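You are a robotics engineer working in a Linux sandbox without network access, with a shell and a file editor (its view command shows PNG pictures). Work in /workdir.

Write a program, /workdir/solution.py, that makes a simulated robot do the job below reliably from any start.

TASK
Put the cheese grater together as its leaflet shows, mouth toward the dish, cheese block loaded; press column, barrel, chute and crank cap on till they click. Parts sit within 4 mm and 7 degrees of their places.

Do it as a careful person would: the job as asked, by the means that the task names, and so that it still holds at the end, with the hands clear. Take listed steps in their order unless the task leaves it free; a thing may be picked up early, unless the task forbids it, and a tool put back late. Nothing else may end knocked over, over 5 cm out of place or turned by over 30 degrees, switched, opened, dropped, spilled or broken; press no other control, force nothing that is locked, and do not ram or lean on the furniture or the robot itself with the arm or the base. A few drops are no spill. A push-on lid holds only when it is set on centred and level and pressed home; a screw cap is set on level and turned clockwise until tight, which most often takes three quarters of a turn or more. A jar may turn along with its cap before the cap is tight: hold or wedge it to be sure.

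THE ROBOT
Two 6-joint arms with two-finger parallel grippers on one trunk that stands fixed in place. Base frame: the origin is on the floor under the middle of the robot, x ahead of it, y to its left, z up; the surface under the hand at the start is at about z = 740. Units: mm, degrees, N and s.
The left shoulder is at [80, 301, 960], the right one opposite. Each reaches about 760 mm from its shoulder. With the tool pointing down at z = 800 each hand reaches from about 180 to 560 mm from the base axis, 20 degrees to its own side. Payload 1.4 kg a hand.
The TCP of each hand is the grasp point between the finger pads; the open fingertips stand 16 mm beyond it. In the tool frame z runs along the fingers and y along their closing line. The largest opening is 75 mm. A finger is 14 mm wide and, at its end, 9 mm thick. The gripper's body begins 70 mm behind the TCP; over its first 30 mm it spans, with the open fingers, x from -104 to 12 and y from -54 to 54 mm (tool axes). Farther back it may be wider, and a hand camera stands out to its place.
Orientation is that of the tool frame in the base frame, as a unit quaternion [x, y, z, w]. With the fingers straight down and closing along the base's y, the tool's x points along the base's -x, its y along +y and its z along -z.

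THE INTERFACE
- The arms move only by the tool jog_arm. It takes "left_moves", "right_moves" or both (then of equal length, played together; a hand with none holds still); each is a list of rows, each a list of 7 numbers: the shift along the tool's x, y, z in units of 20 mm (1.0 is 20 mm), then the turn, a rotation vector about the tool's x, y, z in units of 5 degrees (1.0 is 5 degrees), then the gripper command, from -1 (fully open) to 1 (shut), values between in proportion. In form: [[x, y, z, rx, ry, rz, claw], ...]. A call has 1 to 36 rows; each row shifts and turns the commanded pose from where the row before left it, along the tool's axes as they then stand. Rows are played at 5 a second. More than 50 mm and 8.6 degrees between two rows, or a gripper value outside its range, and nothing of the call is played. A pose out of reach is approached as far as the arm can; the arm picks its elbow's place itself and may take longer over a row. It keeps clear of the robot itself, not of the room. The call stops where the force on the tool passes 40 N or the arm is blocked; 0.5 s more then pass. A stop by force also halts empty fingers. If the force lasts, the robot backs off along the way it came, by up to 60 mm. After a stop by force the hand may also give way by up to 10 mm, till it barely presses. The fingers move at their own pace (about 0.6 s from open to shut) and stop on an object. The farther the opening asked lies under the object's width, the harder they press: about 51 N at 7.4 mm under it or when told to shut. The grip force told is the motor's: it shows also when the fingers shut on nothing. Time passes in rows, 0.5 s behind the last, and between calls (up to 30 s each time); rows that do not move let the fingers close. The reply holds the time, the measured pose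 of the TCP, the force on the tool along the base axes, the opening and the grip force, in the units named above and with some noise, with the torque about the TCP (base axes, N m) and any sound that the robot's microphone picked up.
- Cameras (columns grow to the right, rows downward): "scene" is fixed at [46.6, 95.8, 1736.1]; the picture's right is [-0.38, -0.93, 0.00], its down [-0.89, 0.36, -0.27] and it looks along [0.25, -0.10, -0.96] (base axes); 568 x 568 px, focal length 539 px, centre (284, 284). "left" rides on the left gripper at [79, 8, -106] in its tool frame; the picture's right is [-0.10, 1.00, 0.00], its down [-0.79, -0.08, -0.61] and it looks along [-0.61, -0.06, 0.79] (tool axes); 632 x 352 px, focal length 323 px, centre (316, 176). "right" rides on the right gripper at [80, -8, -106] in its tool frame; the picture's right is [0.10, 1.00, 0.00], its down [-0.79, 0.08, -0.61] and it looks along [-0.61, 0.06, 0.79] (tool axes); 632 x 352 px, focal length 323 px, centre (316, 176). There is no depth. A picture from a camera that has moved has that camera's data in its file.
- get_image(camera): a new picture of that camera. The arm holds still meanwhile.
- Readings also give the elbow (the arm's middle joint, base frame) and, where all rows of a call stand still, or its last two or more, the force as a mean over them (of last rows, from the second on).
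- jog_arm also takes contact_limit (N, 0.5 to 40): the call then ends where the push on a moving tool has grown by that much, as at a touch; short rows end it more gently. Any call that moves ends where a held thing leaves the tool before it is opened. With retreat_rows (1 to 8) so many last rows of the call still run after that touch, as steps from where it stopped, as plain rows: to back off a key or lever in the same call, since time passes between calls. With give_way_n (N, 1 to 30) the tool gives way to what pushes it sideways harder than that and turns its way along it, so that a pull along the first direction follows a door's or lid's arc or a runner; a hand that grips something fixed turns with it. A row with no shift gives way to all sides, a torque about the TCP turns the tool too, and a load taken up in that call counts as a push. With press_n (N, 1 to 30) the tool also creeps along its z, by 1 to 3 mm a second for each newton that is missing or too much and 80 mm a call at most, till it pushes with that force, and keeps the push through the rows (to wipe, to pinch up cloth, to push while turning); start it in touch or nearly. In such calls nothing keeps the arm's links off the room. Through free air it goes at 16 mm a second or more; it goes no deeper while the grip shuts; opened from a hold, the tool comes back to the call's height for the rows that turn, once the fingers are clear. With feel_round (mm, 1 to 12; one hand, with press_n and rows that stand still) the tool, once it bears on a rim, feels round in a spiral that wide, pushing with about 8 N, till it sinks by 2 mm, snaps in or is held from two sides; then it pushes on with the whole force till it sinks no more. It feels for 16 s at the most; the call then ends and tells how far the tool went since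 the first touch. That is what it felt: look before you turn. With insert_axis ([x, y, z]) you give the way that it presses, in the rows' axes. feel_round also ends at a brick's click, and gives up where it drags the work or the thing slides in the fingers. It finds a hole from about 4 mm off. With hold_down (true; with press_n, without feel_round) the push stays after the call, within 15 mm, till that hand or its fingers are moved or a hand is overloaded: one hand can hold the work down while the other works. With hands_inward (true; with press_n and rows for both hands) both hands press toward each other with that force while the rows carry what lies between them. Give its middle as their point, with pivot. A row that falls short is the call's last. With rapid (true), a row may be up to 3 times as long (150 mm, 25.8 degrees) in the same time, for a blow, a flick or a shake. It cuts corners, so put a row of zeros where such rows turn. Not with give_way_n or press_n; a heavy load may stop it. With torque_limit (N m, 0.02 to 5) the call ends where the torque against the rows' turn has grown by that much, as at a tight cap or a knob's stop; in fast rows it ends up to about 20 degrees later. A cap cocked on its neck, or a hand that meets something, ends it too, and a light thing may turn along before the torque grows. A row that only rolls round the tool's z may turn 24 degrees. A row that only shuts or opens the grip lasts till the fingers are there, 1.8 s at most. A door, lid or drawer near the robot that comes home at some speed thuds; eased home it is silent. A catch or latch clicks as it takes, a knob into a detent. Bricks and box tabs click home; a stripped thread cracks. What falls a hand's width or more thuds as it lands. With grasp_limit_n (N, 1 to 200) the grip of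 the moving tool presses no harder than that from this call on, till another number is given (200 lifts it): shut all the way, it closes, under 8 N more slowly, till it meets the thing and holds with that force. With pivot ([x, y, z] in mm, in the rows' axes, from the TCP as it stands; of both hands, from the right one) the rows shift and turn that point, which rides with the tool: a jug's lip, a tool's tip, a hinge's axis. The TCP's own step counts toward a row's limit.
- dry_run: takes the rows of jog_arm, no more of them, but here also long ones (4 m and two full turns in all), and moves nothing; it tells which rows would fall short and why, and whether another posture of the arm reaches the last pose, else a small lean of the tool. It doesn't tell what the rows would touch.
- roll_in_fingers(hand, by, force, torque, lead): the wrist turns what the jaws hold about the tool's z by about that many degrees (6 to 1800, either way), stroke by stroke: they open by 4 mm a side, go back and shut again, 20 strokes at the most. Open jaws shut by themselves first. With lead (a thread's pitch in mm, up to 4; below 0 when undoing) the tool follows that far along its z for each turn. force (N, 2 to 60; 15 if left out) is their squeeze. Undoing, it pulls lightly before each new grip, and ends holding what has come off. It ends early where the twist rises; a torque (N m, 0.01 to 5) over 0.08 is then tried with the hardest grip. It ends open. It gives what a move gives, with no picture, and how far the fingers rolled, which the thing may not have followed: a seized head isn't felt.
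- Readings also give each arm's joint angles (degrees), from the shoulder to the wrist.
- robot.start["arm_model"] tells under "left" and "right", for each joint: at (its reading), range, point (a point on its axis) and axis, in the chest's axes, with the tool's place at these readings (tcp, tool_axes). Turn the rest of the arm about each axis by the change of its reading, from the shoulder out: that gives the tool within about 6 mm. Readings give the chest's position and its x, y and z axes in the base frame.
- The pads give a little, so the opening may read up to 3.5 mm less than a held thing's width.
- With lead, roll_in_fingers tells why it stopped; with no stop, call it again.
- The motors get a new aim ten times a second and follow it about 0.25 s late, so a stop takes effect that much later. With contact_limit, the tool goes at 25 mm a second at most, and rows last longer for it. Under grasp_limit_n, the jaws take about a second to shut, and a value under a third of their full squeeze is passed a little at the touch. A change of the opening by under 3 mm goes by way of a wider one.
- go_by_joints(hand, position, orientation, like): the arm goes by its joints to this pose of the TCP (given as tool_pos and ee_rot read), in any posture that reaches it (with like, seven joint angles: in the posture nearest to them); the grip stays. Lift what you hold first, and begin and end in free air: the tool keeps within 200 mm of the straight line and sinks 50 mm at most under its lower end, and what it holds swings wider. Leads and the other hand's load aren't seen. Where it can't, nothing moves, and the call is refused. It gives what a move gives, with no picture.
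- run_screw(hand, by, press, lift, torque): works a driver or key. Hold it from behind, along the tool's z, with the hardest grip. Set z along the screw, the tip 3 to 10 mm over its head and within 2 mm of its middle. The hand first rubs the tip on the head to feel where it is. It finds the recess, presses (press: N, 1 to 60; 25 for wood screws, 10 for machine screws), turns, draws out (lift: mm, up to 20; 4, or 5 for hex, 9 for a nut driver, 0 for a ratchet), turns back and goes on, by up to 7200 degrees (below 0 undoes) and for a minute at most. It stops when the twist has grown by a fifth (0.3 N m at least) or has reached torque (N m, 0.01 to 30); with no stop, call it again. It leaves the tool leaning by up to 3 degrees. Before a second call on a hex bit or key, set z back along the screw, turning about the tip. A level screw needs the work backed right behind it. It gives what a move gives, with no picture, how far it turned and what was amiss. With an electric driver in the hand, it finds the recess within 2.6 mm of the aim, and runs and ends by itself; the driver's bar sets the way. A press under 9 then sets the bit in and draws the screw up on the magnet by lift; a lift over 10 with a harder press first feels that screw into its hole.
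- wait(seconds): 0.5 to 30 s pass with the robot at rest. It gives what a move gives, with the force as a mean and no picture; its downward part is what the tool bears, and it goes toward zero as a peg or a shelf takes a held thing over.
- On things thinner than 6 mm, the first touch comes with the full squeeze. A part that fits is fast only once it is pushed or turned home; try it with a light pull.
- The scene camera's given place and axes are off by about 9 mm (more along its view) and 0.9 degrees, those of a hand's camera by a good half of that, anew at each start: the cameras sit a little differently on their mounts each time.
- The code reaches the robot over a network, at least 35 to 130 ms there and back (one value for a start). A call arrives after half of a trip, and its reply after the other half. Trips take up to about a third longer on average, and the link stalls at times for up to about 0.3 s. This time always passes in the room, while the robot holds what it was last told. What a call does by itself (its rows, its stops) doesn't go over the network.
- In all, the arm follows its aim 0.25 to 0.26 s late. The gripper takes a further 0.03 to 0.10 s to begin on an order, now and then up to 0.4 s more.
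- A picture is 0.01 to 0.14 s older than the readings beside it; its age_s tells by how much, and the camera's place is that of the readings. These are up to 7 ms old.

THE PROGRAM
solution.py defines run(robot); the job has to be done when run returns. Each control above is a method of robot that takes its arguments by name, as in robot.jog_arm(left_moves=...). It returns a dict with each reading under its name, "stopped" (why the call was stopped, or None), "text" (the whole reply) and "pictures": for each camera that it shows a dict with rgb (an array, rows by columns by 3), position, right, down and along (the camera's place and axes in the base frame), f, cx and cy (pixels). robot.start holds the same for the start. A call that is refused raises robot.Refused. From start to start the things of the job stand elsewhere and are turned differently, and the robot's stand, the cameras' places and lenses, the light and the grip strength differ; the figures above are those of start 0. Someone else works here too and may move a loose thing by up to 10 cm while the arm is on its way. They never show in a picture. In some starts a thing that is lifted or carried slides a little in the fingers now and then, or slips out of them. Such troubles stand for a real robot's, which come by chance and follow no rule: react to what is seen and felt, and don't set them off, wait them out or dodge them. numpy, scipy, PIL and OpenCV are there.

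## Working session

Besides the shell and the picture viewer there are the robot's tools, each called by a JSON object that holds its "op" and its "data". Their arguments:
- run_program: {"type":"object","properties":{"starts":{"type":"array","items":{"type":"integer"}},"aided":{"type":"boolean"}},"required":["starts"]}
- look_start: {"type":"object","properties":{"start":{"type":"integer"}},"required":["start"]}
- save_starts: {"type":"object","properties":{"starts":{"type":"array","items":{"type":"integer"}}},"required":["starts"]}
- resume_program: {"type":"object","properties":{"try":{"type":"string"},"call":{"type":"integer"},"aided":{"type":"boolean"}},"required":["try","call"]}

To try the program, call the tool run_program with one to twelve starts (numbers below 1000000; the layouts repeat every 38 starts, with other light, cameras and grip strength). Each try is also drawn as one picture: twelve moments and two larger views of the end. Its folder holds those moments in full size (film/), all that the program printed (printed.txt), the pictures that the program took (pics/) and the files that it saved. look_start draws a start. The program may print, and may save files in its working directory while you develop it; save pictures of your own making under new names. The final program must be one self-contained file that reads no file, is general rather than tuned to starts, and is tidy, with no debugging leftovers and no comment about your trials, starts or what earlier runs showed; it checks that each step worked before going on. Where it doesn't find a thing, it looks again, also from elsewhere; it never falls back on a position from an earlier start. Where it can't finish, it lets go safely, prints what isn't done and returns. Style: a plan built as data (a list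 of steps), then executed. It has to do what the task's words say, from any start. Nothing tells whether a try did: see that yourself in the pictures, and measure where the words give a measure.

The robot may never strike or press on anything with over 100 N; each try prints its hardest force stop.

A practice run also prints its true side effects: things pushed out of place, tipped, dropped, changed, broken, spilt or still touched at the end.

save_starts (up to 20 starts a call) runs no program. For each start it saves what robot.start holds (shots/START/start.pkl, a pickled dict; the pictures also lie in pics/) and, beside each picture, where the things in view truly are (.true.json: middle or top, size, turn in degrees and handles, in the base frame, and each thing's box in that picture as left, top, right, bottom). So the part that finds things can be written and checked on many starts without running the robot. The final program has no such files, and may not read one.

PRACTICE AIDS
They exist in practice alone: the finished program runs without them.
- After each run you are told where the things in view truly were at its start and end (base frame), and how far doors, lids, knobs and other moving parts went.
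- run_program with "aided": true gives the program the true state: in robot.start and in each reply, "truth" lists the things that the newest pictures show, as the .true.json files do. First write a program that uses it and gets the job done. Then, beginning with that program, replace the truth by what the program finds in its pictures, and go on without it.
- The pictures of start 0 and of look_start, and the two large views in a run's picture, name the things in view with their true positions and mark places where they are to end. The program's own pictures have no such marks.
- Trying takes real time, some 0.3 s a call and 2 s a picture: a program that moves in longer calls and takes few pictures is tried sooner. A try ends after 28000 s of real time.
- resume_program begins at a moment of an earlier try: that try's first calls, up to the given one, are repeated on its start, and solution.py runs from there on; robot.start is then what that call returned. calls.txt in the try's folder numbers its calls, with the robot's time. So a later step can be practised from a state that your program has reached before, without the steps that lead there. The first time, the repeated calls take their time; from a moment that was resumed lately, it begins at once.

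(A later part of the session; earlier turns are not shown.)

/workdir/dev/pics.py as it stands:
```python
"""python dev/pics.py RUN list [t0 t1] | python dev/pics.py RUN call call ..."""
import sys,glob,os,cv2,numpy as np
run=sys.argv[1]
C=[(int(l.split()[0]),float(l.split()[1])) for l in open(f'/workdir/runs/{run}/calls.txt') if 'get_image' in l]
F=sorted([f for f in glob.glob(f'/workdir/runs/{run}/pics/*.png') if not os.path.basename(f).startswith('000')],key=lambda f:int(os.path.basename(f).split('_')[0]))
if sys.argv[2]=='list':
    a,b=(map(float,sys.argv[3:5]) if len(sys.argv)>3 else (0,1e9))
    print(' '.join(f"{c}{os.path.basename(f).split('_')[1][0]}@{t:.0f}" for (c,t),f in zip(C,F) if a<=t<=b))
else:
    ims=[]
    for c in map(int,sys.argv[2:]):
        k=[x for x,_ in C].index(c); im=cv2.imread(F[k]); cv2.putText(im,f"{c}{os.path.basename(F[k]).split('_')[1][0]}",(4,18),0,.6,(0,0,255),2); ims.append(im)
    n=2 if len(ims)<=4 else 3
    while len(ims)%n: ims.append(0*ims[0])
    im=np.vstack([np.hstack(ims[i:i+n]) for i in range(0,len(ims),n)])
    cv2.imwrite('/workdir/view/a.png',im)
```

View /workdir/runs/041_start390/film.png

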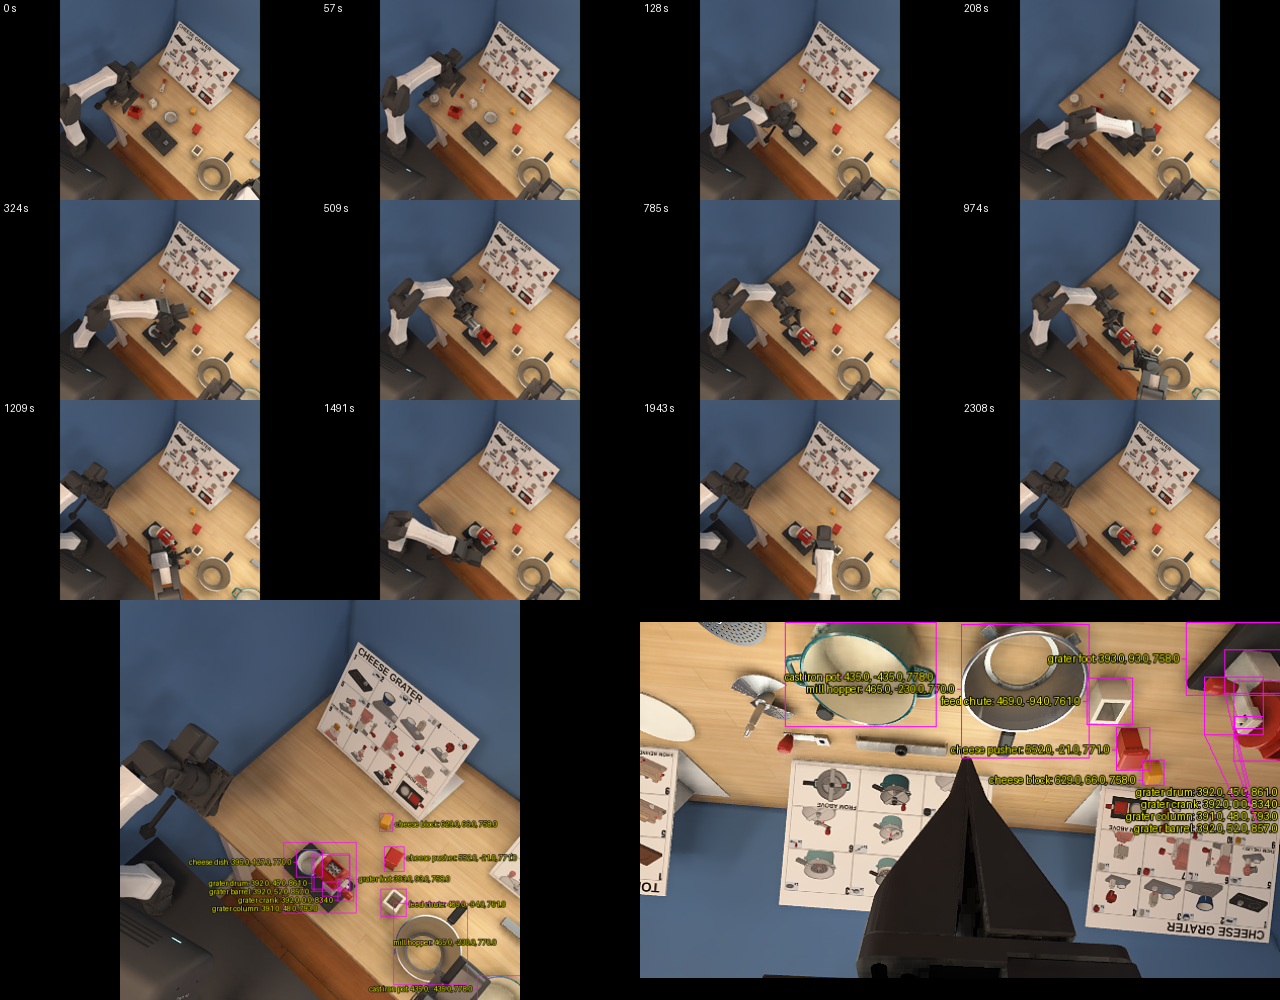

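View /workdir/runs/041_start385/film.png

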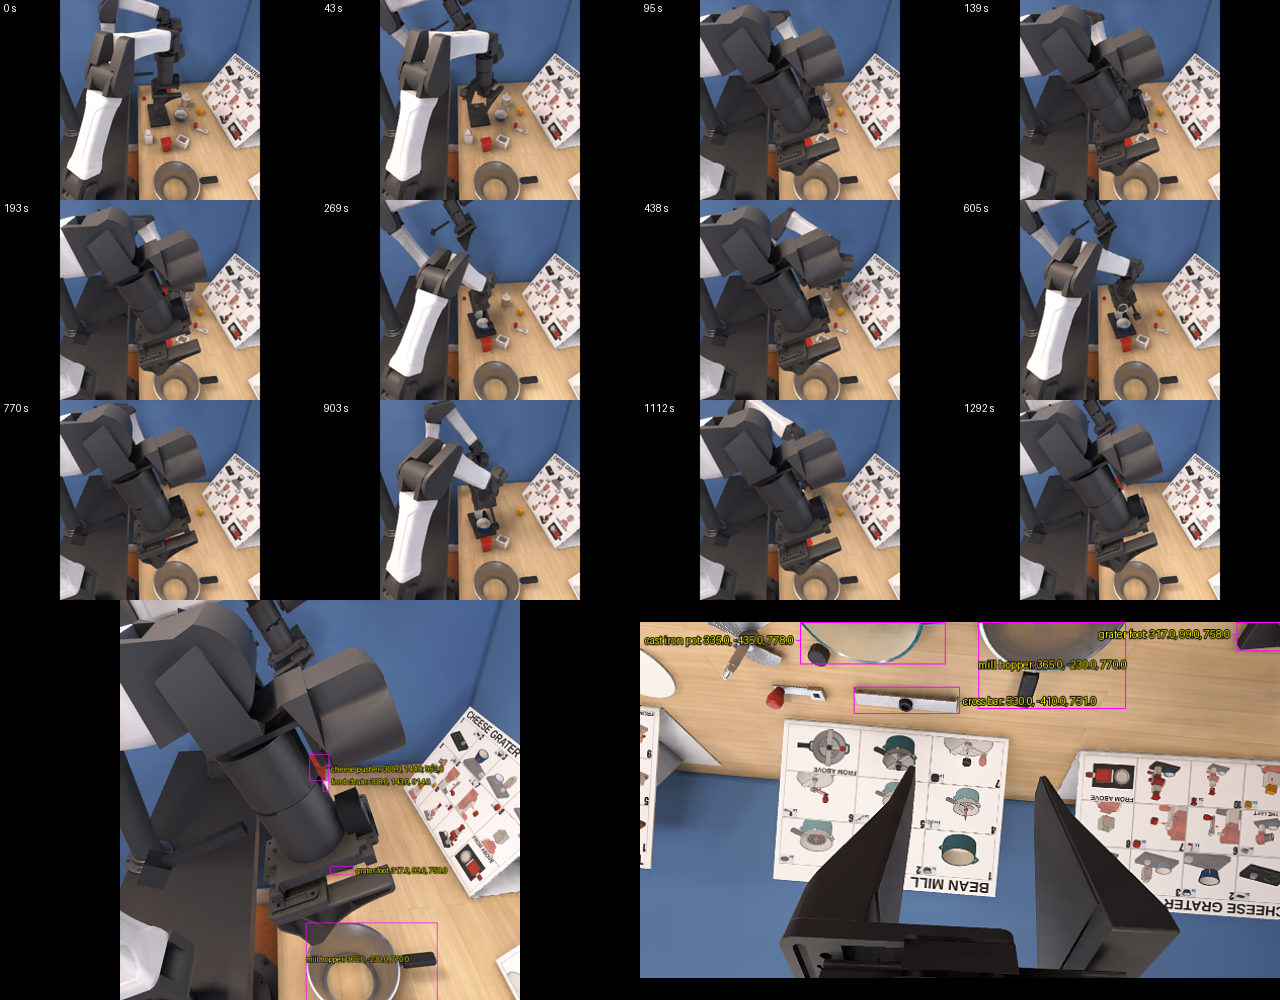

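View /workdir/runs/041_start384/film.png

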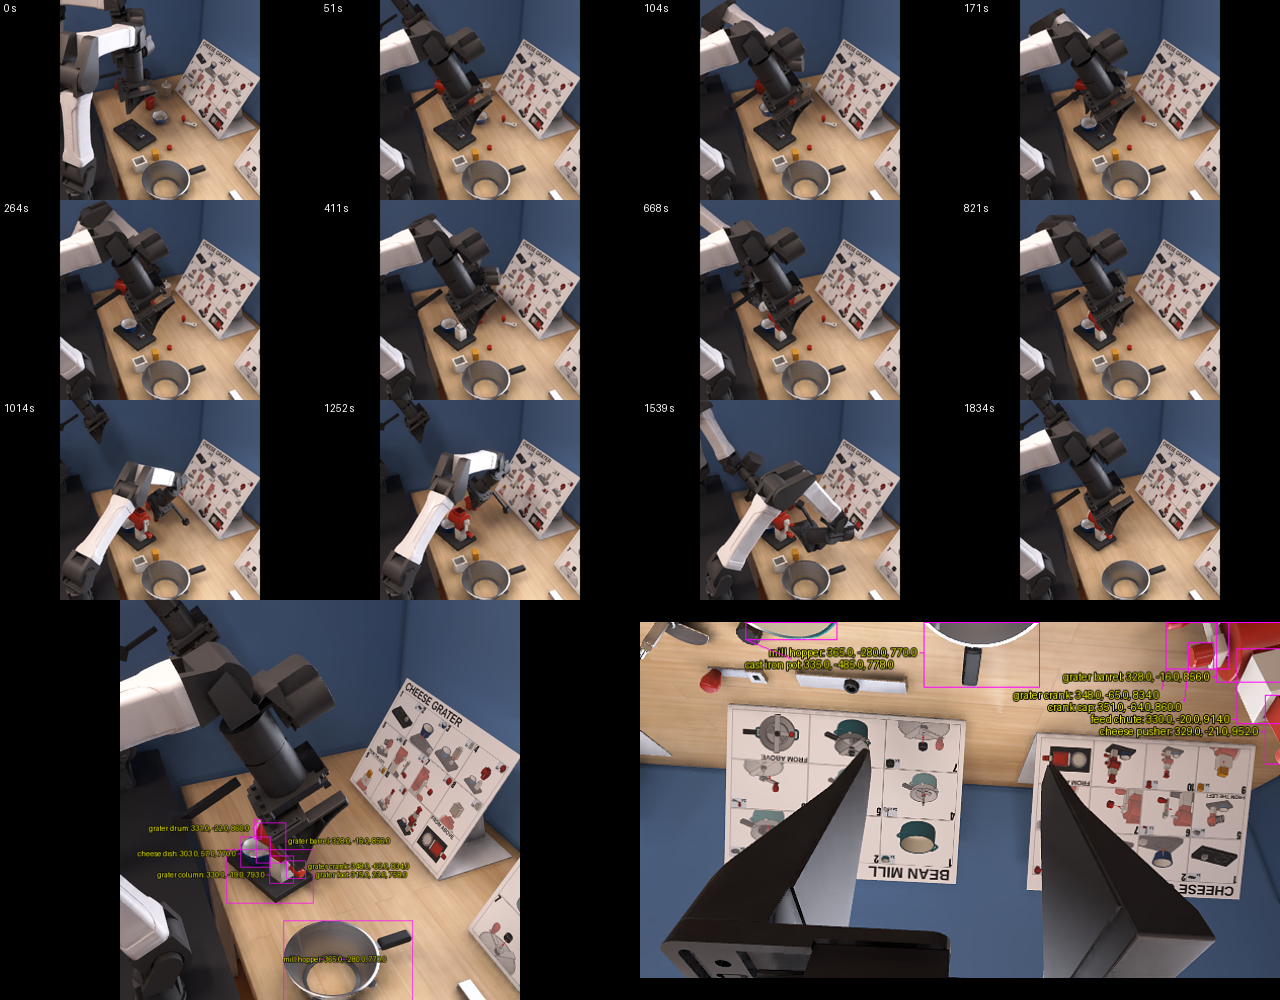

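```bash
cd /workdir; ls runs/041_start390 runs/041_start390/film; head -5 runs/041_start390/calls.txt; grep -v 'jog_arm$\|get_image$' runs/041_start390/calls.txt | head; cat runs/041_start390/printed.txt
```

```text
runs/041_start390:
calls.txt
film
film.png
pics
printed.txt
solution.py

runs/041_start390/film:
00_0s.png
01_57s.png
02_128s.png
03_208s.png
04_324s.png
05_509s.png
06_785s.png
07_974s.png
08_1209s.png
09_1491s.png
10_1943s.png
11_2308s.png
1 2.2 s jog_arm
2 3.0 s jog_arm
3 3.1 s get_image
4 4.8 s jog_arm
5 5.6 s jog_arm
setback: a move was stopped: stopped in row 8 (left hand): the held thing left the tool; the commanded pose is now the measured one
setback: the cap did not go in
setback: a move was stopped: stopped in row 9 (right hand): the held thing left the tool; the commanded pose is now the measured one
setback: not found: cap
setback: not found: cap
setback: not found: cap
setback: not found: cap
not done: put the cap in its place; put the chute in its place; put the cheese in its place; put the pusher in its place
```

```bash
cd /workdir && python dev/pics.py 041_start385 list 880 1300; echo; python dev/pics.py 041_start390 list 900 1330; echo; python dev/pics.py 041_start384 list 1250 1900; echo; python dev/pics.py 041_start386 list 0 1700
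```

```text
650l@880 654r@889 658r@898 674l@914 721l@968 726l@974 733r@985 791l@1044 796l@1057 803l@1065 812l@1074 815l@1079 818l@1082 822r@1089 827l@1097 866l@1137 870l@1146 875l@1150 884l@1160 887l@1166 890l@1169 893r@1176 898l@1185 913l@1200 916l@1204 921r@1218 926r@1223 934r@1231 937r@1238 941l@1247 947r@1257 977r@1287

693r@936 725r@968 760r@1004 791r@1036 849r@1100 852r@1106 867r@1124 869r@1126 872r@1135 874r@1136 879l@1157 884l@1162 894l@1172 896l@1173 899l@1177 913l@1191 917r@1210 921r@1214 934r@1227 937r@1235 941r@1244 944r@1248 947r@1254 950r@1259 953r@1264 956r@1268 959r@1274 963l@1282 966l@1287 969l@1291 972l@1295 975l@1299 978l@1304 981l@1310 985r@1319 988r@1324 991r@1328

978r@1254 980r@1256 982r@1258 984r@1260 1032r@1312 1036l@1322 1038l@1324 1040l@1326 1043l@1334 1046l@1336 1049l@1339 1051l@1341 1054l@1343 1057l@1346 1060l@1349 1064l@1355 1067l@1360 1070l@1365 1075r@1378 1080r@1384 1091r@1396 1094r@1399 1097r@1402 1100l@1408 1104l@1416 1117r@1430 1148r@1463 1150l@1465 1152r@1467 1157r@1482 1162r@1487 1170r@1496 1173r@1505 1176r@1508 1180l@1516 1184l@1526 1197r@1539 1229r@1574 1234r@1589 1239r@1594 1247r@1604 1250r@1611 1253r@1614 1257l@1621 1262r@1628 1300r@1668 1304r@1676 1309r@1681 1319r@1694 1322r@1700 1325r@1704 1328l@1709 1333r@1717 1362r@1748 1367l@1760 1372l@1765 1383l@1776 1386l@1782 1389l@1785 1393r@1792 1398l@1800 1427l@1830

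3l@4 6l@6 9l@8 12r@11 15r@14 18r@16 22r@21 25r@34 28r@38 31r@43 35l@52 38l@56 41l@61 44l@65 47l@69 51r@77 55r@85 61r@92 70r@102 72r@104 75r@109 87r@122 91l@133 94l@138 98l@145 102l@149 110l@158 113l@164 116l@168 120r@176 125l@184 150l@209 154l@218 159l@222 168l@231 171l@238 174l@241 177r@247 183l@254 247l@318 251r@326 254r@332 259l@341 264l@347 273l@358 276l@364 279l@367 282r@373 287l@380 325l@418 328l@424 331l@428 335l@435 338l@441 341l@448 345l@456 350l@461 358l@470 360l@471 363l@477 377l@492 381l@499 384l@505 387l@508 391l@519 396l@524 406l@534 409l@542 412l@545 415r@550 420l@557 459l@595 463l@601 484l@622 488r@633 491r@639 494r@643 499l@657 504l@662 514l@673 516l@674 519l@684 534l@699 539r@712 544r@717 554r@728 557r@736 560r@740 564r@750 567r@756 570r@761 574r@776 579r@781 590r@792 593r@801 597r@811 600r@816 603r@822 608l@838 613l@843 623l@854 625l@855 628l@860 643l@875 648r@887 652r@891 660r@898 662r@900 666r@914 669r@917 673l@925 677l@934 690r@947 719r@977 724r@988 729r@993 743r@1006 745r@1008 748r@1012 751r@1018 754r@1022 756r@1024 758r@1026 761r@1030 764r@1037 767r@1042 771r@1049 774r@1054 777r@1058 781r@1070 785r@1074 794r@1083 797r@1086 800r@1088 804l@1099 808l@1108 824r@1122 854r@1152 856l@1154 858r@1156 863r@1170 868r@1176 878r@1186 881r@1196 884r@1198 888l@1207 892l@1215 906r@1228 942r@1263 970r@1292 975l@1304 980l@1310 993l@1323 996l@1328 999l@1331 1003r@1339 1008l@1348 1050l@1389 1054l@1397 1058l@1401 1068l@1412 1071l@1419 1074l@1422 1077r@1428 1082l@1435 1103l@1456 1108r@1467 1112r@1471 1126r@1485 1128r@1486 1131r@1498 1143r@1510 1146r@1519 1152r@1525 1160r@1533 1163r@1540 1166r@1543 1170l@1550 1175r@1558 1212r@1594
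```

```bash
cd /workdir && rm -f view/a.png view/b.png view/c.png && python dev/pics.py 041_start385 893 898 921 941 947 977 && mv view/a.png view/b.png && python dev/pics.py 041_start390 693 849 867 917 934 937 941 944 947 && mv view/a.png view/c.png && python dev/pics.py 041_start384 1328 1367 1393 1427
```

```text
(no output)
```

View /workdir/view/b.png

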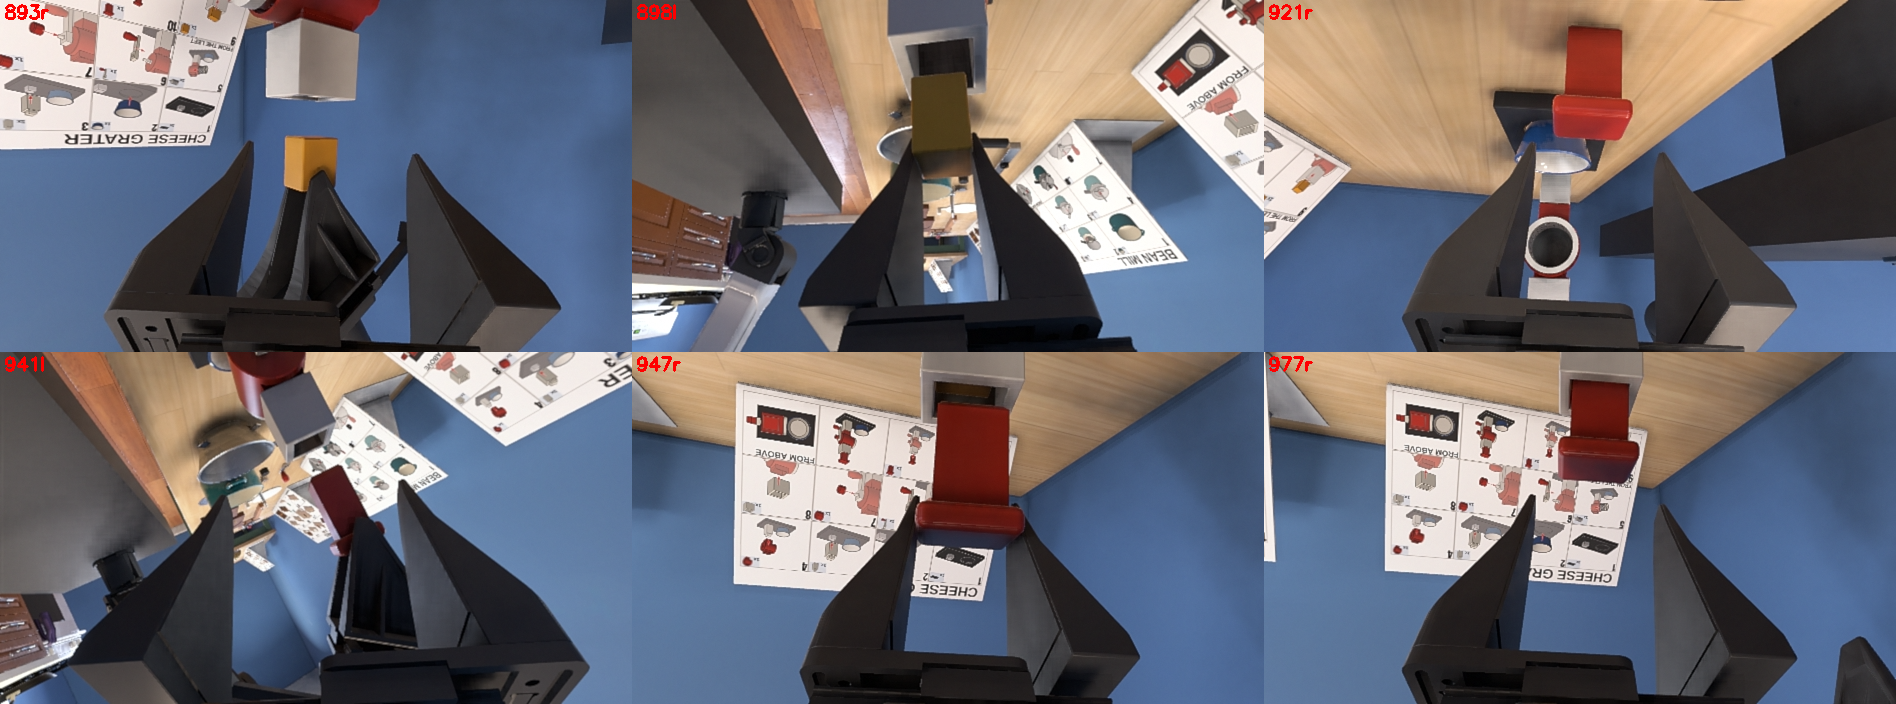

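View /workdir/view/c.png

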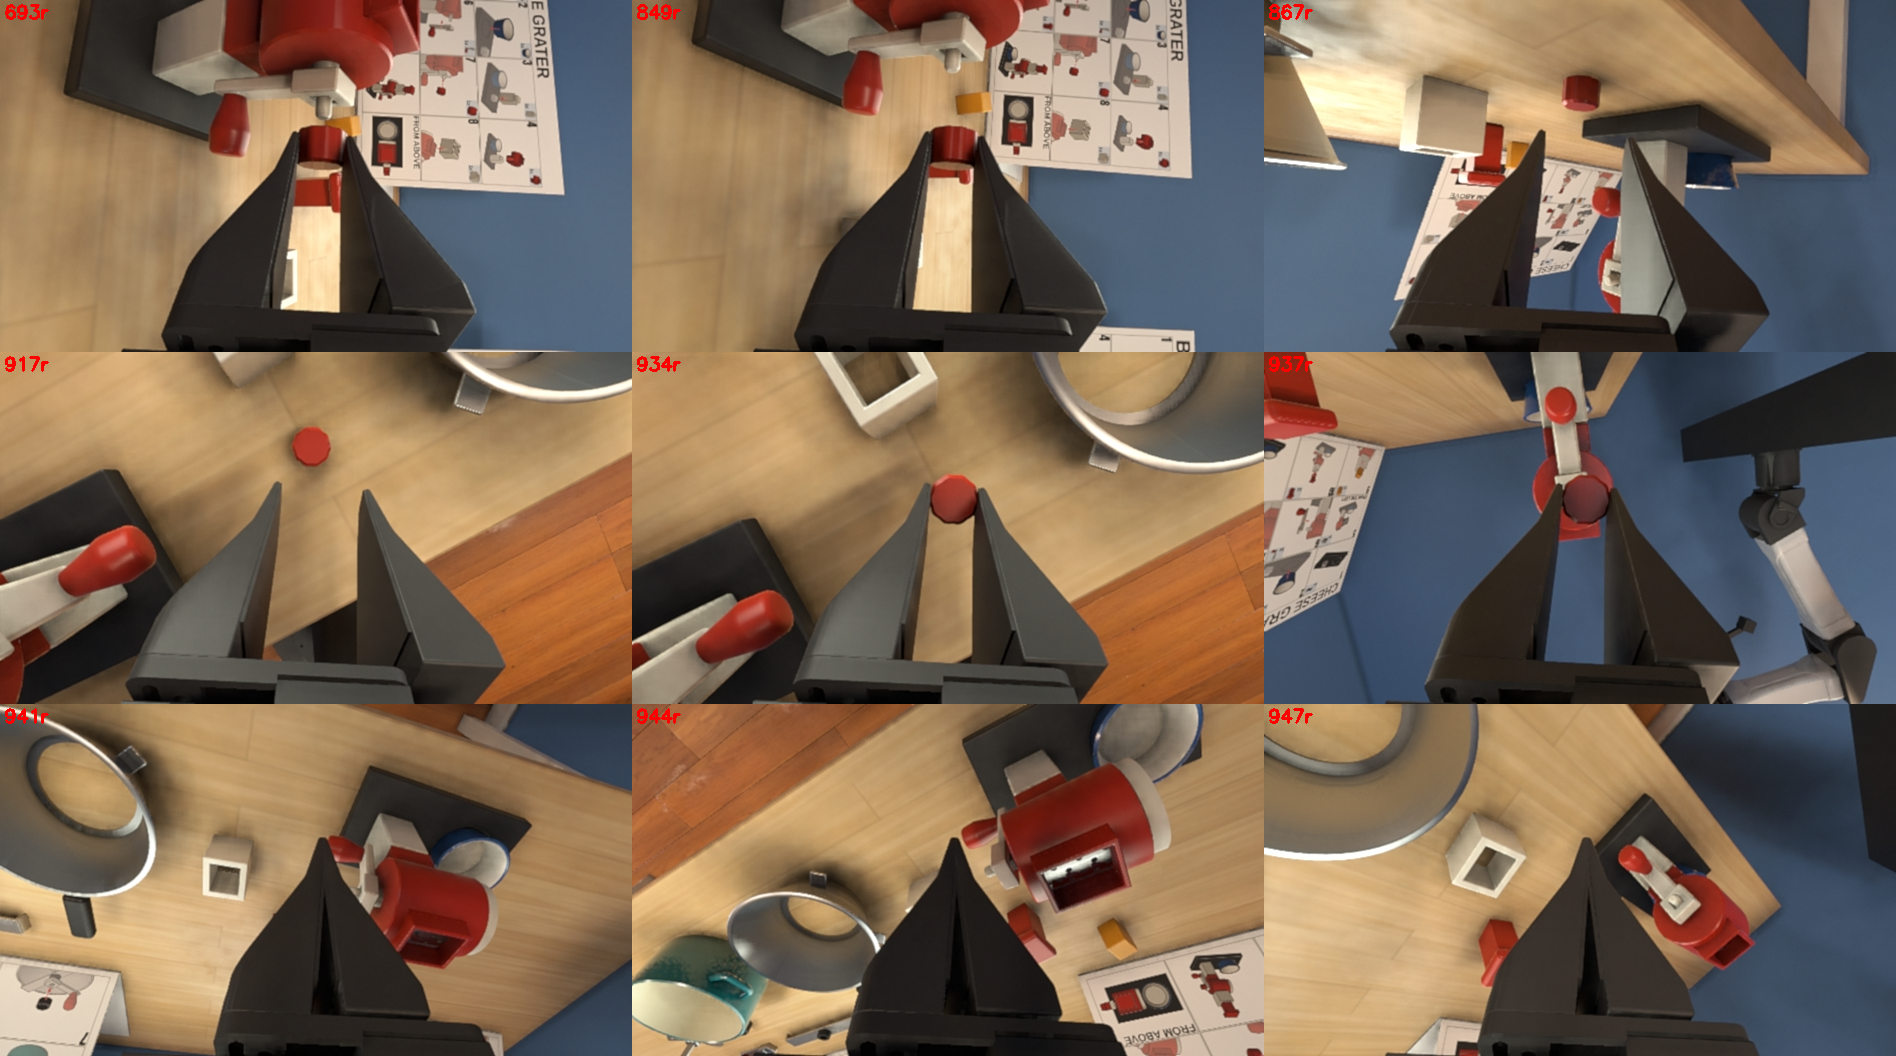

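View /workdir/view/a.png

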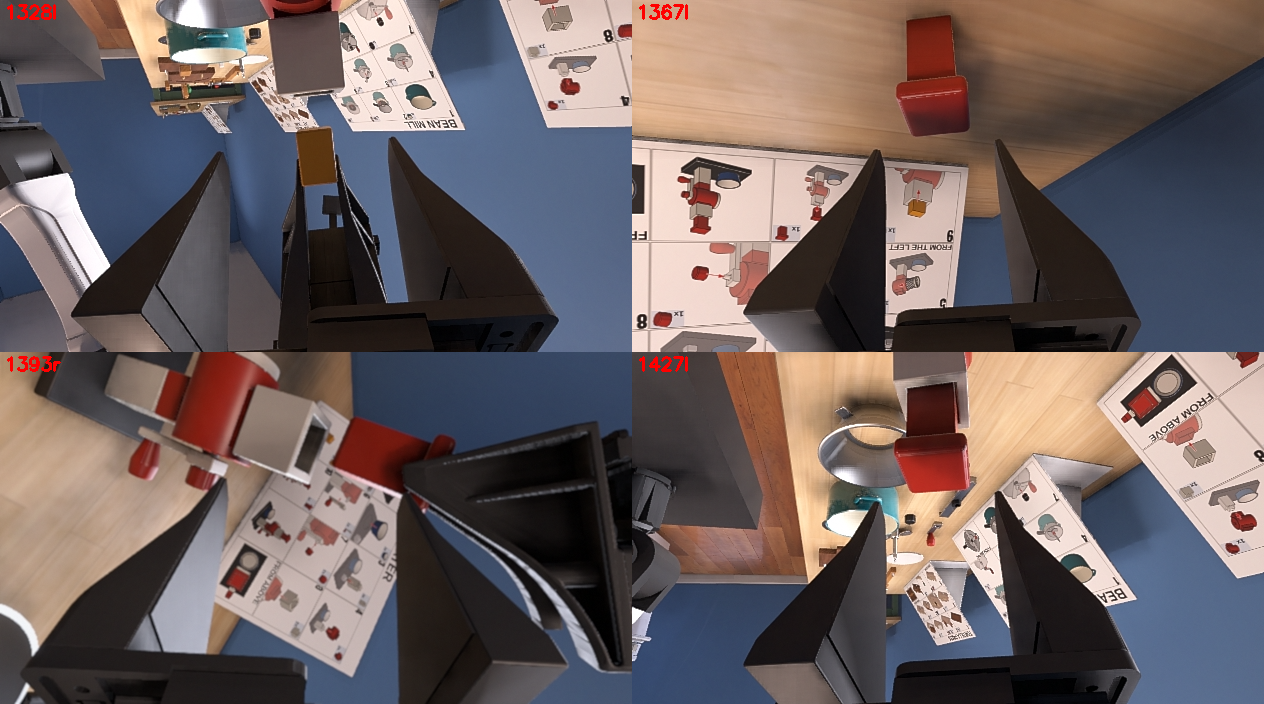

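```bash
cd /workdir && sed -n 996,1447p runs/040_start325/log.txt | grep 'CHOOSE\|PRESS\|held \[\|LOOK\|BACKING\|backing' | cut -c1-200 | tail -45; echo; sed -n 1666,1820p runs/040_start325/log.txt | grep 'CHOOSE\|PRESS\|held \[\|SEATED\|seated' | cut -c1-200; echo; grep -h 'SEATED chute\|seated chute' runs/040*/log.txt | head -3; grep -n 'seated' -A6 dev/devlog.py | head -30
```

```text
[593 788s] CHOOSE cap [ 480.5 -154.3  739.8] yaw 3 tilt 0 truth@593 [475.0, -144.0, 747.0] yaw -63.0 tilt 0 z [740.0, 755.0] take 35 end 32 direct 25 stops 1 score 25
[598 801s] LOOK l hopper:0.68/268/3 chute:0.69/237/1 cap:0.82/93/1 | miss [] lost []
[603 806s] LOOK l chute:0.75/237/5 hopper:0.73/186/2 cap:0.80/93/2 | miss [] lost []
[617 821s] LOOK l chute:0.72/237/2 hopper:0.63/206/2 cap:0.90/56/2 | miss [] lost []
[617 821s]    held [   7.2    0.2   20.5  -45.6 -140.7   14.2]
[620 829s] LOOK l foot:0.77/175/1 pusher:0.75/144/0 crank:0.74/158/4 column:0.88/70/0 drum:0.58/21/4 barrel:0.78/36/0 cap:0.82/55/2 | miss [] lost []
[620 829s]    held [   8.4    0.3   18.7  -45.2 -139.3   14.7]
[623 832s] LOOK l column:0.86/102/3 foot:0.76/204/2 crank:0.75/195/2 drum:0.67/21/2 pusher:0.75/116/1 barrel:0.71/117/5 cap:0.78/54/1 | miss [] lost []
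[623 832s]    held [   9.     0.2   17.7  -45.  -138.9   14.9]
[627 839s] LOOK r barrel:0.81/232/2 drum:0.77/62/3 crank:0.72/72/3 pusher:0.75/70/5 cap:0.82/79/12 | miss [] lost []
[627 839s] backing [29.1]
[631 848s] LOOK r barrel:0.68/136/2 drum:0.98/140/2 foot:0.98/40/1 column:0.86/53/1 dish:0.74/54/2 pusher:0.77/44/1 | miss [] lost []
[642 859s] LOOK l column:0.89/100/1 drum:0.69/21/0 foot:0.77/188/1 barrel:0.72/155/6 pusher:0.72/81/1 crank:0.73/179/4 dish:0.82/19/0 cap:0.77/56/3 | miss [] lost []
[642 859s]    held [   8.1    0.2   19.3  -45.1 -139.5   14.9]
[653 872s] PRESS lined cap left 12.1 [ 2.3  2.5 12.1  0.1 -0.   0.8] F [ 1.3  1.4 -3.7] clicks 2 0
[658 877s] PRESS touched cap left 11.8 [ 0.9  0.6  9.1 -0.2  0.   0.5] F [-0.3  8.4  2.9] clicks 2 0
[676 896s] PRESS missed cap left 11.7 [ 2.2  0.4  8.5  0.1 -0.1 -0.1] F [-3.5  5.9  5.6] clicks 2 0
[683 902s] LOOK l column:0.90/100/0 foot:0.76/194/1 barrel:0.69/162/10 pusher:0.72/81/1 dish:0.83/22/0 chute:0.50/57/2 cap:0.79/56/1 | miss ['crank'] lost [] crank(s0.45 n179 u27 c0.74 v0.89)
[683 902s]    held [   9.     0.2   17.8  -44.8 -139.    15.2]
[688 908s] PRESS lined cap left 12.6 [-2.2  0.5 11.6 -0.2 -0.2  0.3] F [-2.5  3.8  2.6] clicks 2 0
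[692 912s] PRESS touched cap left 12.1 [-1.9 -0.5  8.3 -0.2 -0.2  0.2] F [-2.7  8.   0.6] clicks 2 0
[710 930s] PRESS missed cap left 12.3 [-0.3  0.2  7.4 -0.   0.   0.1] F [-3.6  7.1  2.5] clicks 2 0
[715 934s] LOOK l column:0.90/102/0 foot:0.79/187/0 pusher:0.66/80/0 crank:0.62/172/10 barrel:0.68/147/8 dish:0.88/15/0 chute:0.73/35/1 cap:0.80/56/0 | miss [] lost []
[715 934s]    held [   9.6    0.1   16.9  -44.6 -138.4   15.4]
[721 941s] PRESS lined cap left 12.8 [ 1.7  0.2 12.5 -0.3 -0.1  0.3] F [-1.2  0.4 -4.1] clicks 2 0
[726 947s] PRESS touched cap left 12.5 [ 2.1 -0.7  9.7 -0.3  0.   0.4] F [-1.5  7.1  2.7] clicks 2 0
[744 965s] PRESS missed cap left 12.7 [ 3.5 -2.   9.8 -0.2  0.1 -0.1] F [-5.4  5.2  2.7] clicks 2 0
[752 972s] LOOK l column:0.87/104/0 foot:0.75/191/0 barrel:0.65/158/9 pusher:0.73/76/1 crank:0.62/174/10 dish:0.85/17/0 cap:0.80/55/0 | miss [] lost []
[752 972s]    held [  10.     0.1   16.2  -44.5 -138.    15.4]
[756 978s] PRESS lined cap left 12.7 [-3.7 -0.3 12.2 -0.4 -0.  -0. ] F [0.3 1.8 3.4] clicks 2 0
[760 982s] PRESS touched cap left 12.3 [-3.8 -0.3 10.2 -0.3  0.1  0.1] F [0.3 6.9 0.5] clicks 2 0
[778 1000s] PRESS missed cap left 12.2 [-1.8 -1.9 10.  -0.1 -0.2 -0.2] F [-2.4  3.6 -1. ] clicks 2 0
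[785 1006s] LOOK l column:0.88/104/0 foot:0.77/184/0 pusher:0.68/73/0 barrel:0.64/145/8 crank:0.64/175/7 dish:0.86/13/0 cap:0.80/55/0 | miss [] lost []
[785 1006s]    held [  10.2   -0.    15.9  -44.4 -137.5   15.5]
[787 1009s] PRESS lined cap left 12.5 [-0.7  0.3 12.1  0.3 -0.  -0.1] F [-2.9  1.6  2.7] clicks 2 0
[791 1014s] PRESS touched cap left 12.6 [ 0.  -1.2  8.9 -0.4  0.4  0.7] F [-1.8  8.8  3.1] clicks 2 0
[827 1051s] PRESS missed cap left 12.6 [ 4.  -1.3  8.7  0.1 -0.  -0. ] F [-4.4  4.3  3.6] clicks 2 0

[976 1264s] CHOOSE cap [474.5 143.  739.9] yaw 0 tilt 0 truth@976 [466.0, 152.0, 747.0] yaw -68.0 tilt 0 z [740.0, 755.0] take 35 end 31 direct 28 stops 1 score 28
[994 1289s]    held [ -2.    0.2  20.8 -95.5 131.3 -17.7]
[997 1298s]    held [ -3.5   0.   21.3 -95.  130.5 -18. ]
[1000 1301s]    held [ -3.6  -0.1  21.9 -95.4 130.8 -17.1]
[1025 1334s]    held [ -3.2  -0.1  21.  -95.  130.4 -17.7]
[1029 1339s] PRESS lined cap left 12.5 [-0.1 -0.2 12.5 -0.   0.3  0. ] F [-0.6 -0.7 -3.3] clicks 2 0
[1035 1345s] PRESS touched cap left 4.2 [ 0.7  0.1  4.2  0.1 -0.2  0.4] F [-3.9  0.5  2. ] clicks 2 0
[1040 1350s] PRESS engaged cap left 0.6 [ 0.3  0.3 -1.6 -0.1  0.2 -0.1] F [-5.3  7.7  1.3] clicks 2 0
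[1045 1355s] PRESS finished cap left 0.4 [ 0.2  1.  -2.2  0.4 -0.2 -0.5] F [-2.1  3.7  4.2] clicks 3 0
[1045 1355s] PRESS relaxed cap left 0.4 [ 0.2  1.  -2.2  0.4 -0.2 -0.5] F [-2.1  3.7  4.2] clicks 3 0
[1053 1365s] SEATED cap True True [ 0.1 -1.4 -3.4  0.6  0.   0. ] truth@1053 [379.0, 129.0, 860.0] yaw -167.0 tilt 91 z [847.0, 874.0] | truth@1053 [387.0, 83.0, 861.0] yaw -4.0 tilt 91 z [832.0, 890.

[1276 1670s] SEATED chute True True [ 0.1 -0.2 -1.1 -0.1 -0.4  0.7] truth@1276 [391.0, 47.0, 914.0] yaw 88.0 tilt 0 z [892.0, 935.0] | truth@1276 [391.0, 51.0, 856.0] yaw -92.0 tilt 0 z [813.0, 899.0]
[894 1304s] SEATED chute True True [ 1.1 -0.1  1.  -0.1  0.2  0. ] truth@894 [371.0, 64.0, 914.0] yaw 78.0 tilt 0 z [892.0, 935.0] | truth@894 [370.0, 60.0, 856.0] yaw 78.0 tilt 0 z [813.0, 899.0]
[1313 1789s] SEATED chute True True [-0.2  0.3  0.3  0.1  0.1 -0.3] truth@1313 [388.0, 22.0, 914.0] yaw 83.0 tilt 1 z [892.0, 936.0] | truth@1313 [390.0, 26.0, 856.0] yaw -97.0 tilt 1 z [813.0, 900.0]
68:    elif kind=='seated':
69:        p,at=a; P('SEATED',p.name,p in c.seated,p in c.snapped,to_step(inv(at)@p.local) if p.bearer else 'OFF',_tr(p.name),'|',_tr(p.bearer.name) if p.bearer else '')
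70-    elif kind=='stand': P('STAND',_fmt(a[0]),'->',_fmt(a[1]),[p.name for p in a[2]],_tr('foot'))
71-    elif kind=='SETBACK': P('SETBACK',' < '.join(re.findall(r', in (\w+)',a[0])[::-1]),'::',a[0].strip().splitlines()[-1][-150:])
72-    elif kind=='rolled': P('ROLLED',_fmt(a[0].world()),'x',a[0].world()[:3,0]*57.3,_tr('drum'))
73-    else: P(kind,*a)
74-class _Pk(pickle.Pickler):
75-    def persistent_id(s,o):
```

```bash
cd /workdir && rm -f view/a.png view/b.png && python dev/pics.py 041_start385 650 654 658 674 721 726 && mv view/a.png view/b.png && python dev/pics.py 041_start386 564 570 574 579 590 593 597 600 603 && awk '$1>=540 && $1<=610 {printf "%s:%s ", $1,$2}' runs/041_start386/calls.txt
```

```text
540:714.0 541:715.1 542:716.3 543:717.0 544:717.1 545:718.6 546:719.8 547:720.9 548:721.9 549:722.9 550:724.2 551:725.6 552:727.0 553:727.7 554:727.8 555:735.4 556:736.1 557:736.2 558:739.1 559:739.8 560:739.9 561:742.0 562:749.2 563:750.0 564:750.1 565:755.3 566:756.1 567:756.2 568:760.0 569:760.8 570:760.9 571:768.1 572:774.9 573:775.7 574:775.7 575:777.8 576:779.0 577:780.1 578:780.9 579:781.0 580:782.5 581:783.4 582:784.6 583:785.6 584:786.5 585:787.5 586:788.9 587:790.2 588:791.6 589:792.4 590:792.4 591:800.0 592:800.8 593:800.8 594:803.1 595:810.0 596:810.8 597:810.8 598:815.7 599:816.4 600:816.5 601:820.8 602:821.6 603:821.6 604:832.4 605:833.6 606:837.0 607:837.8 608:837.8 609:840.3 610:841.4 
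```

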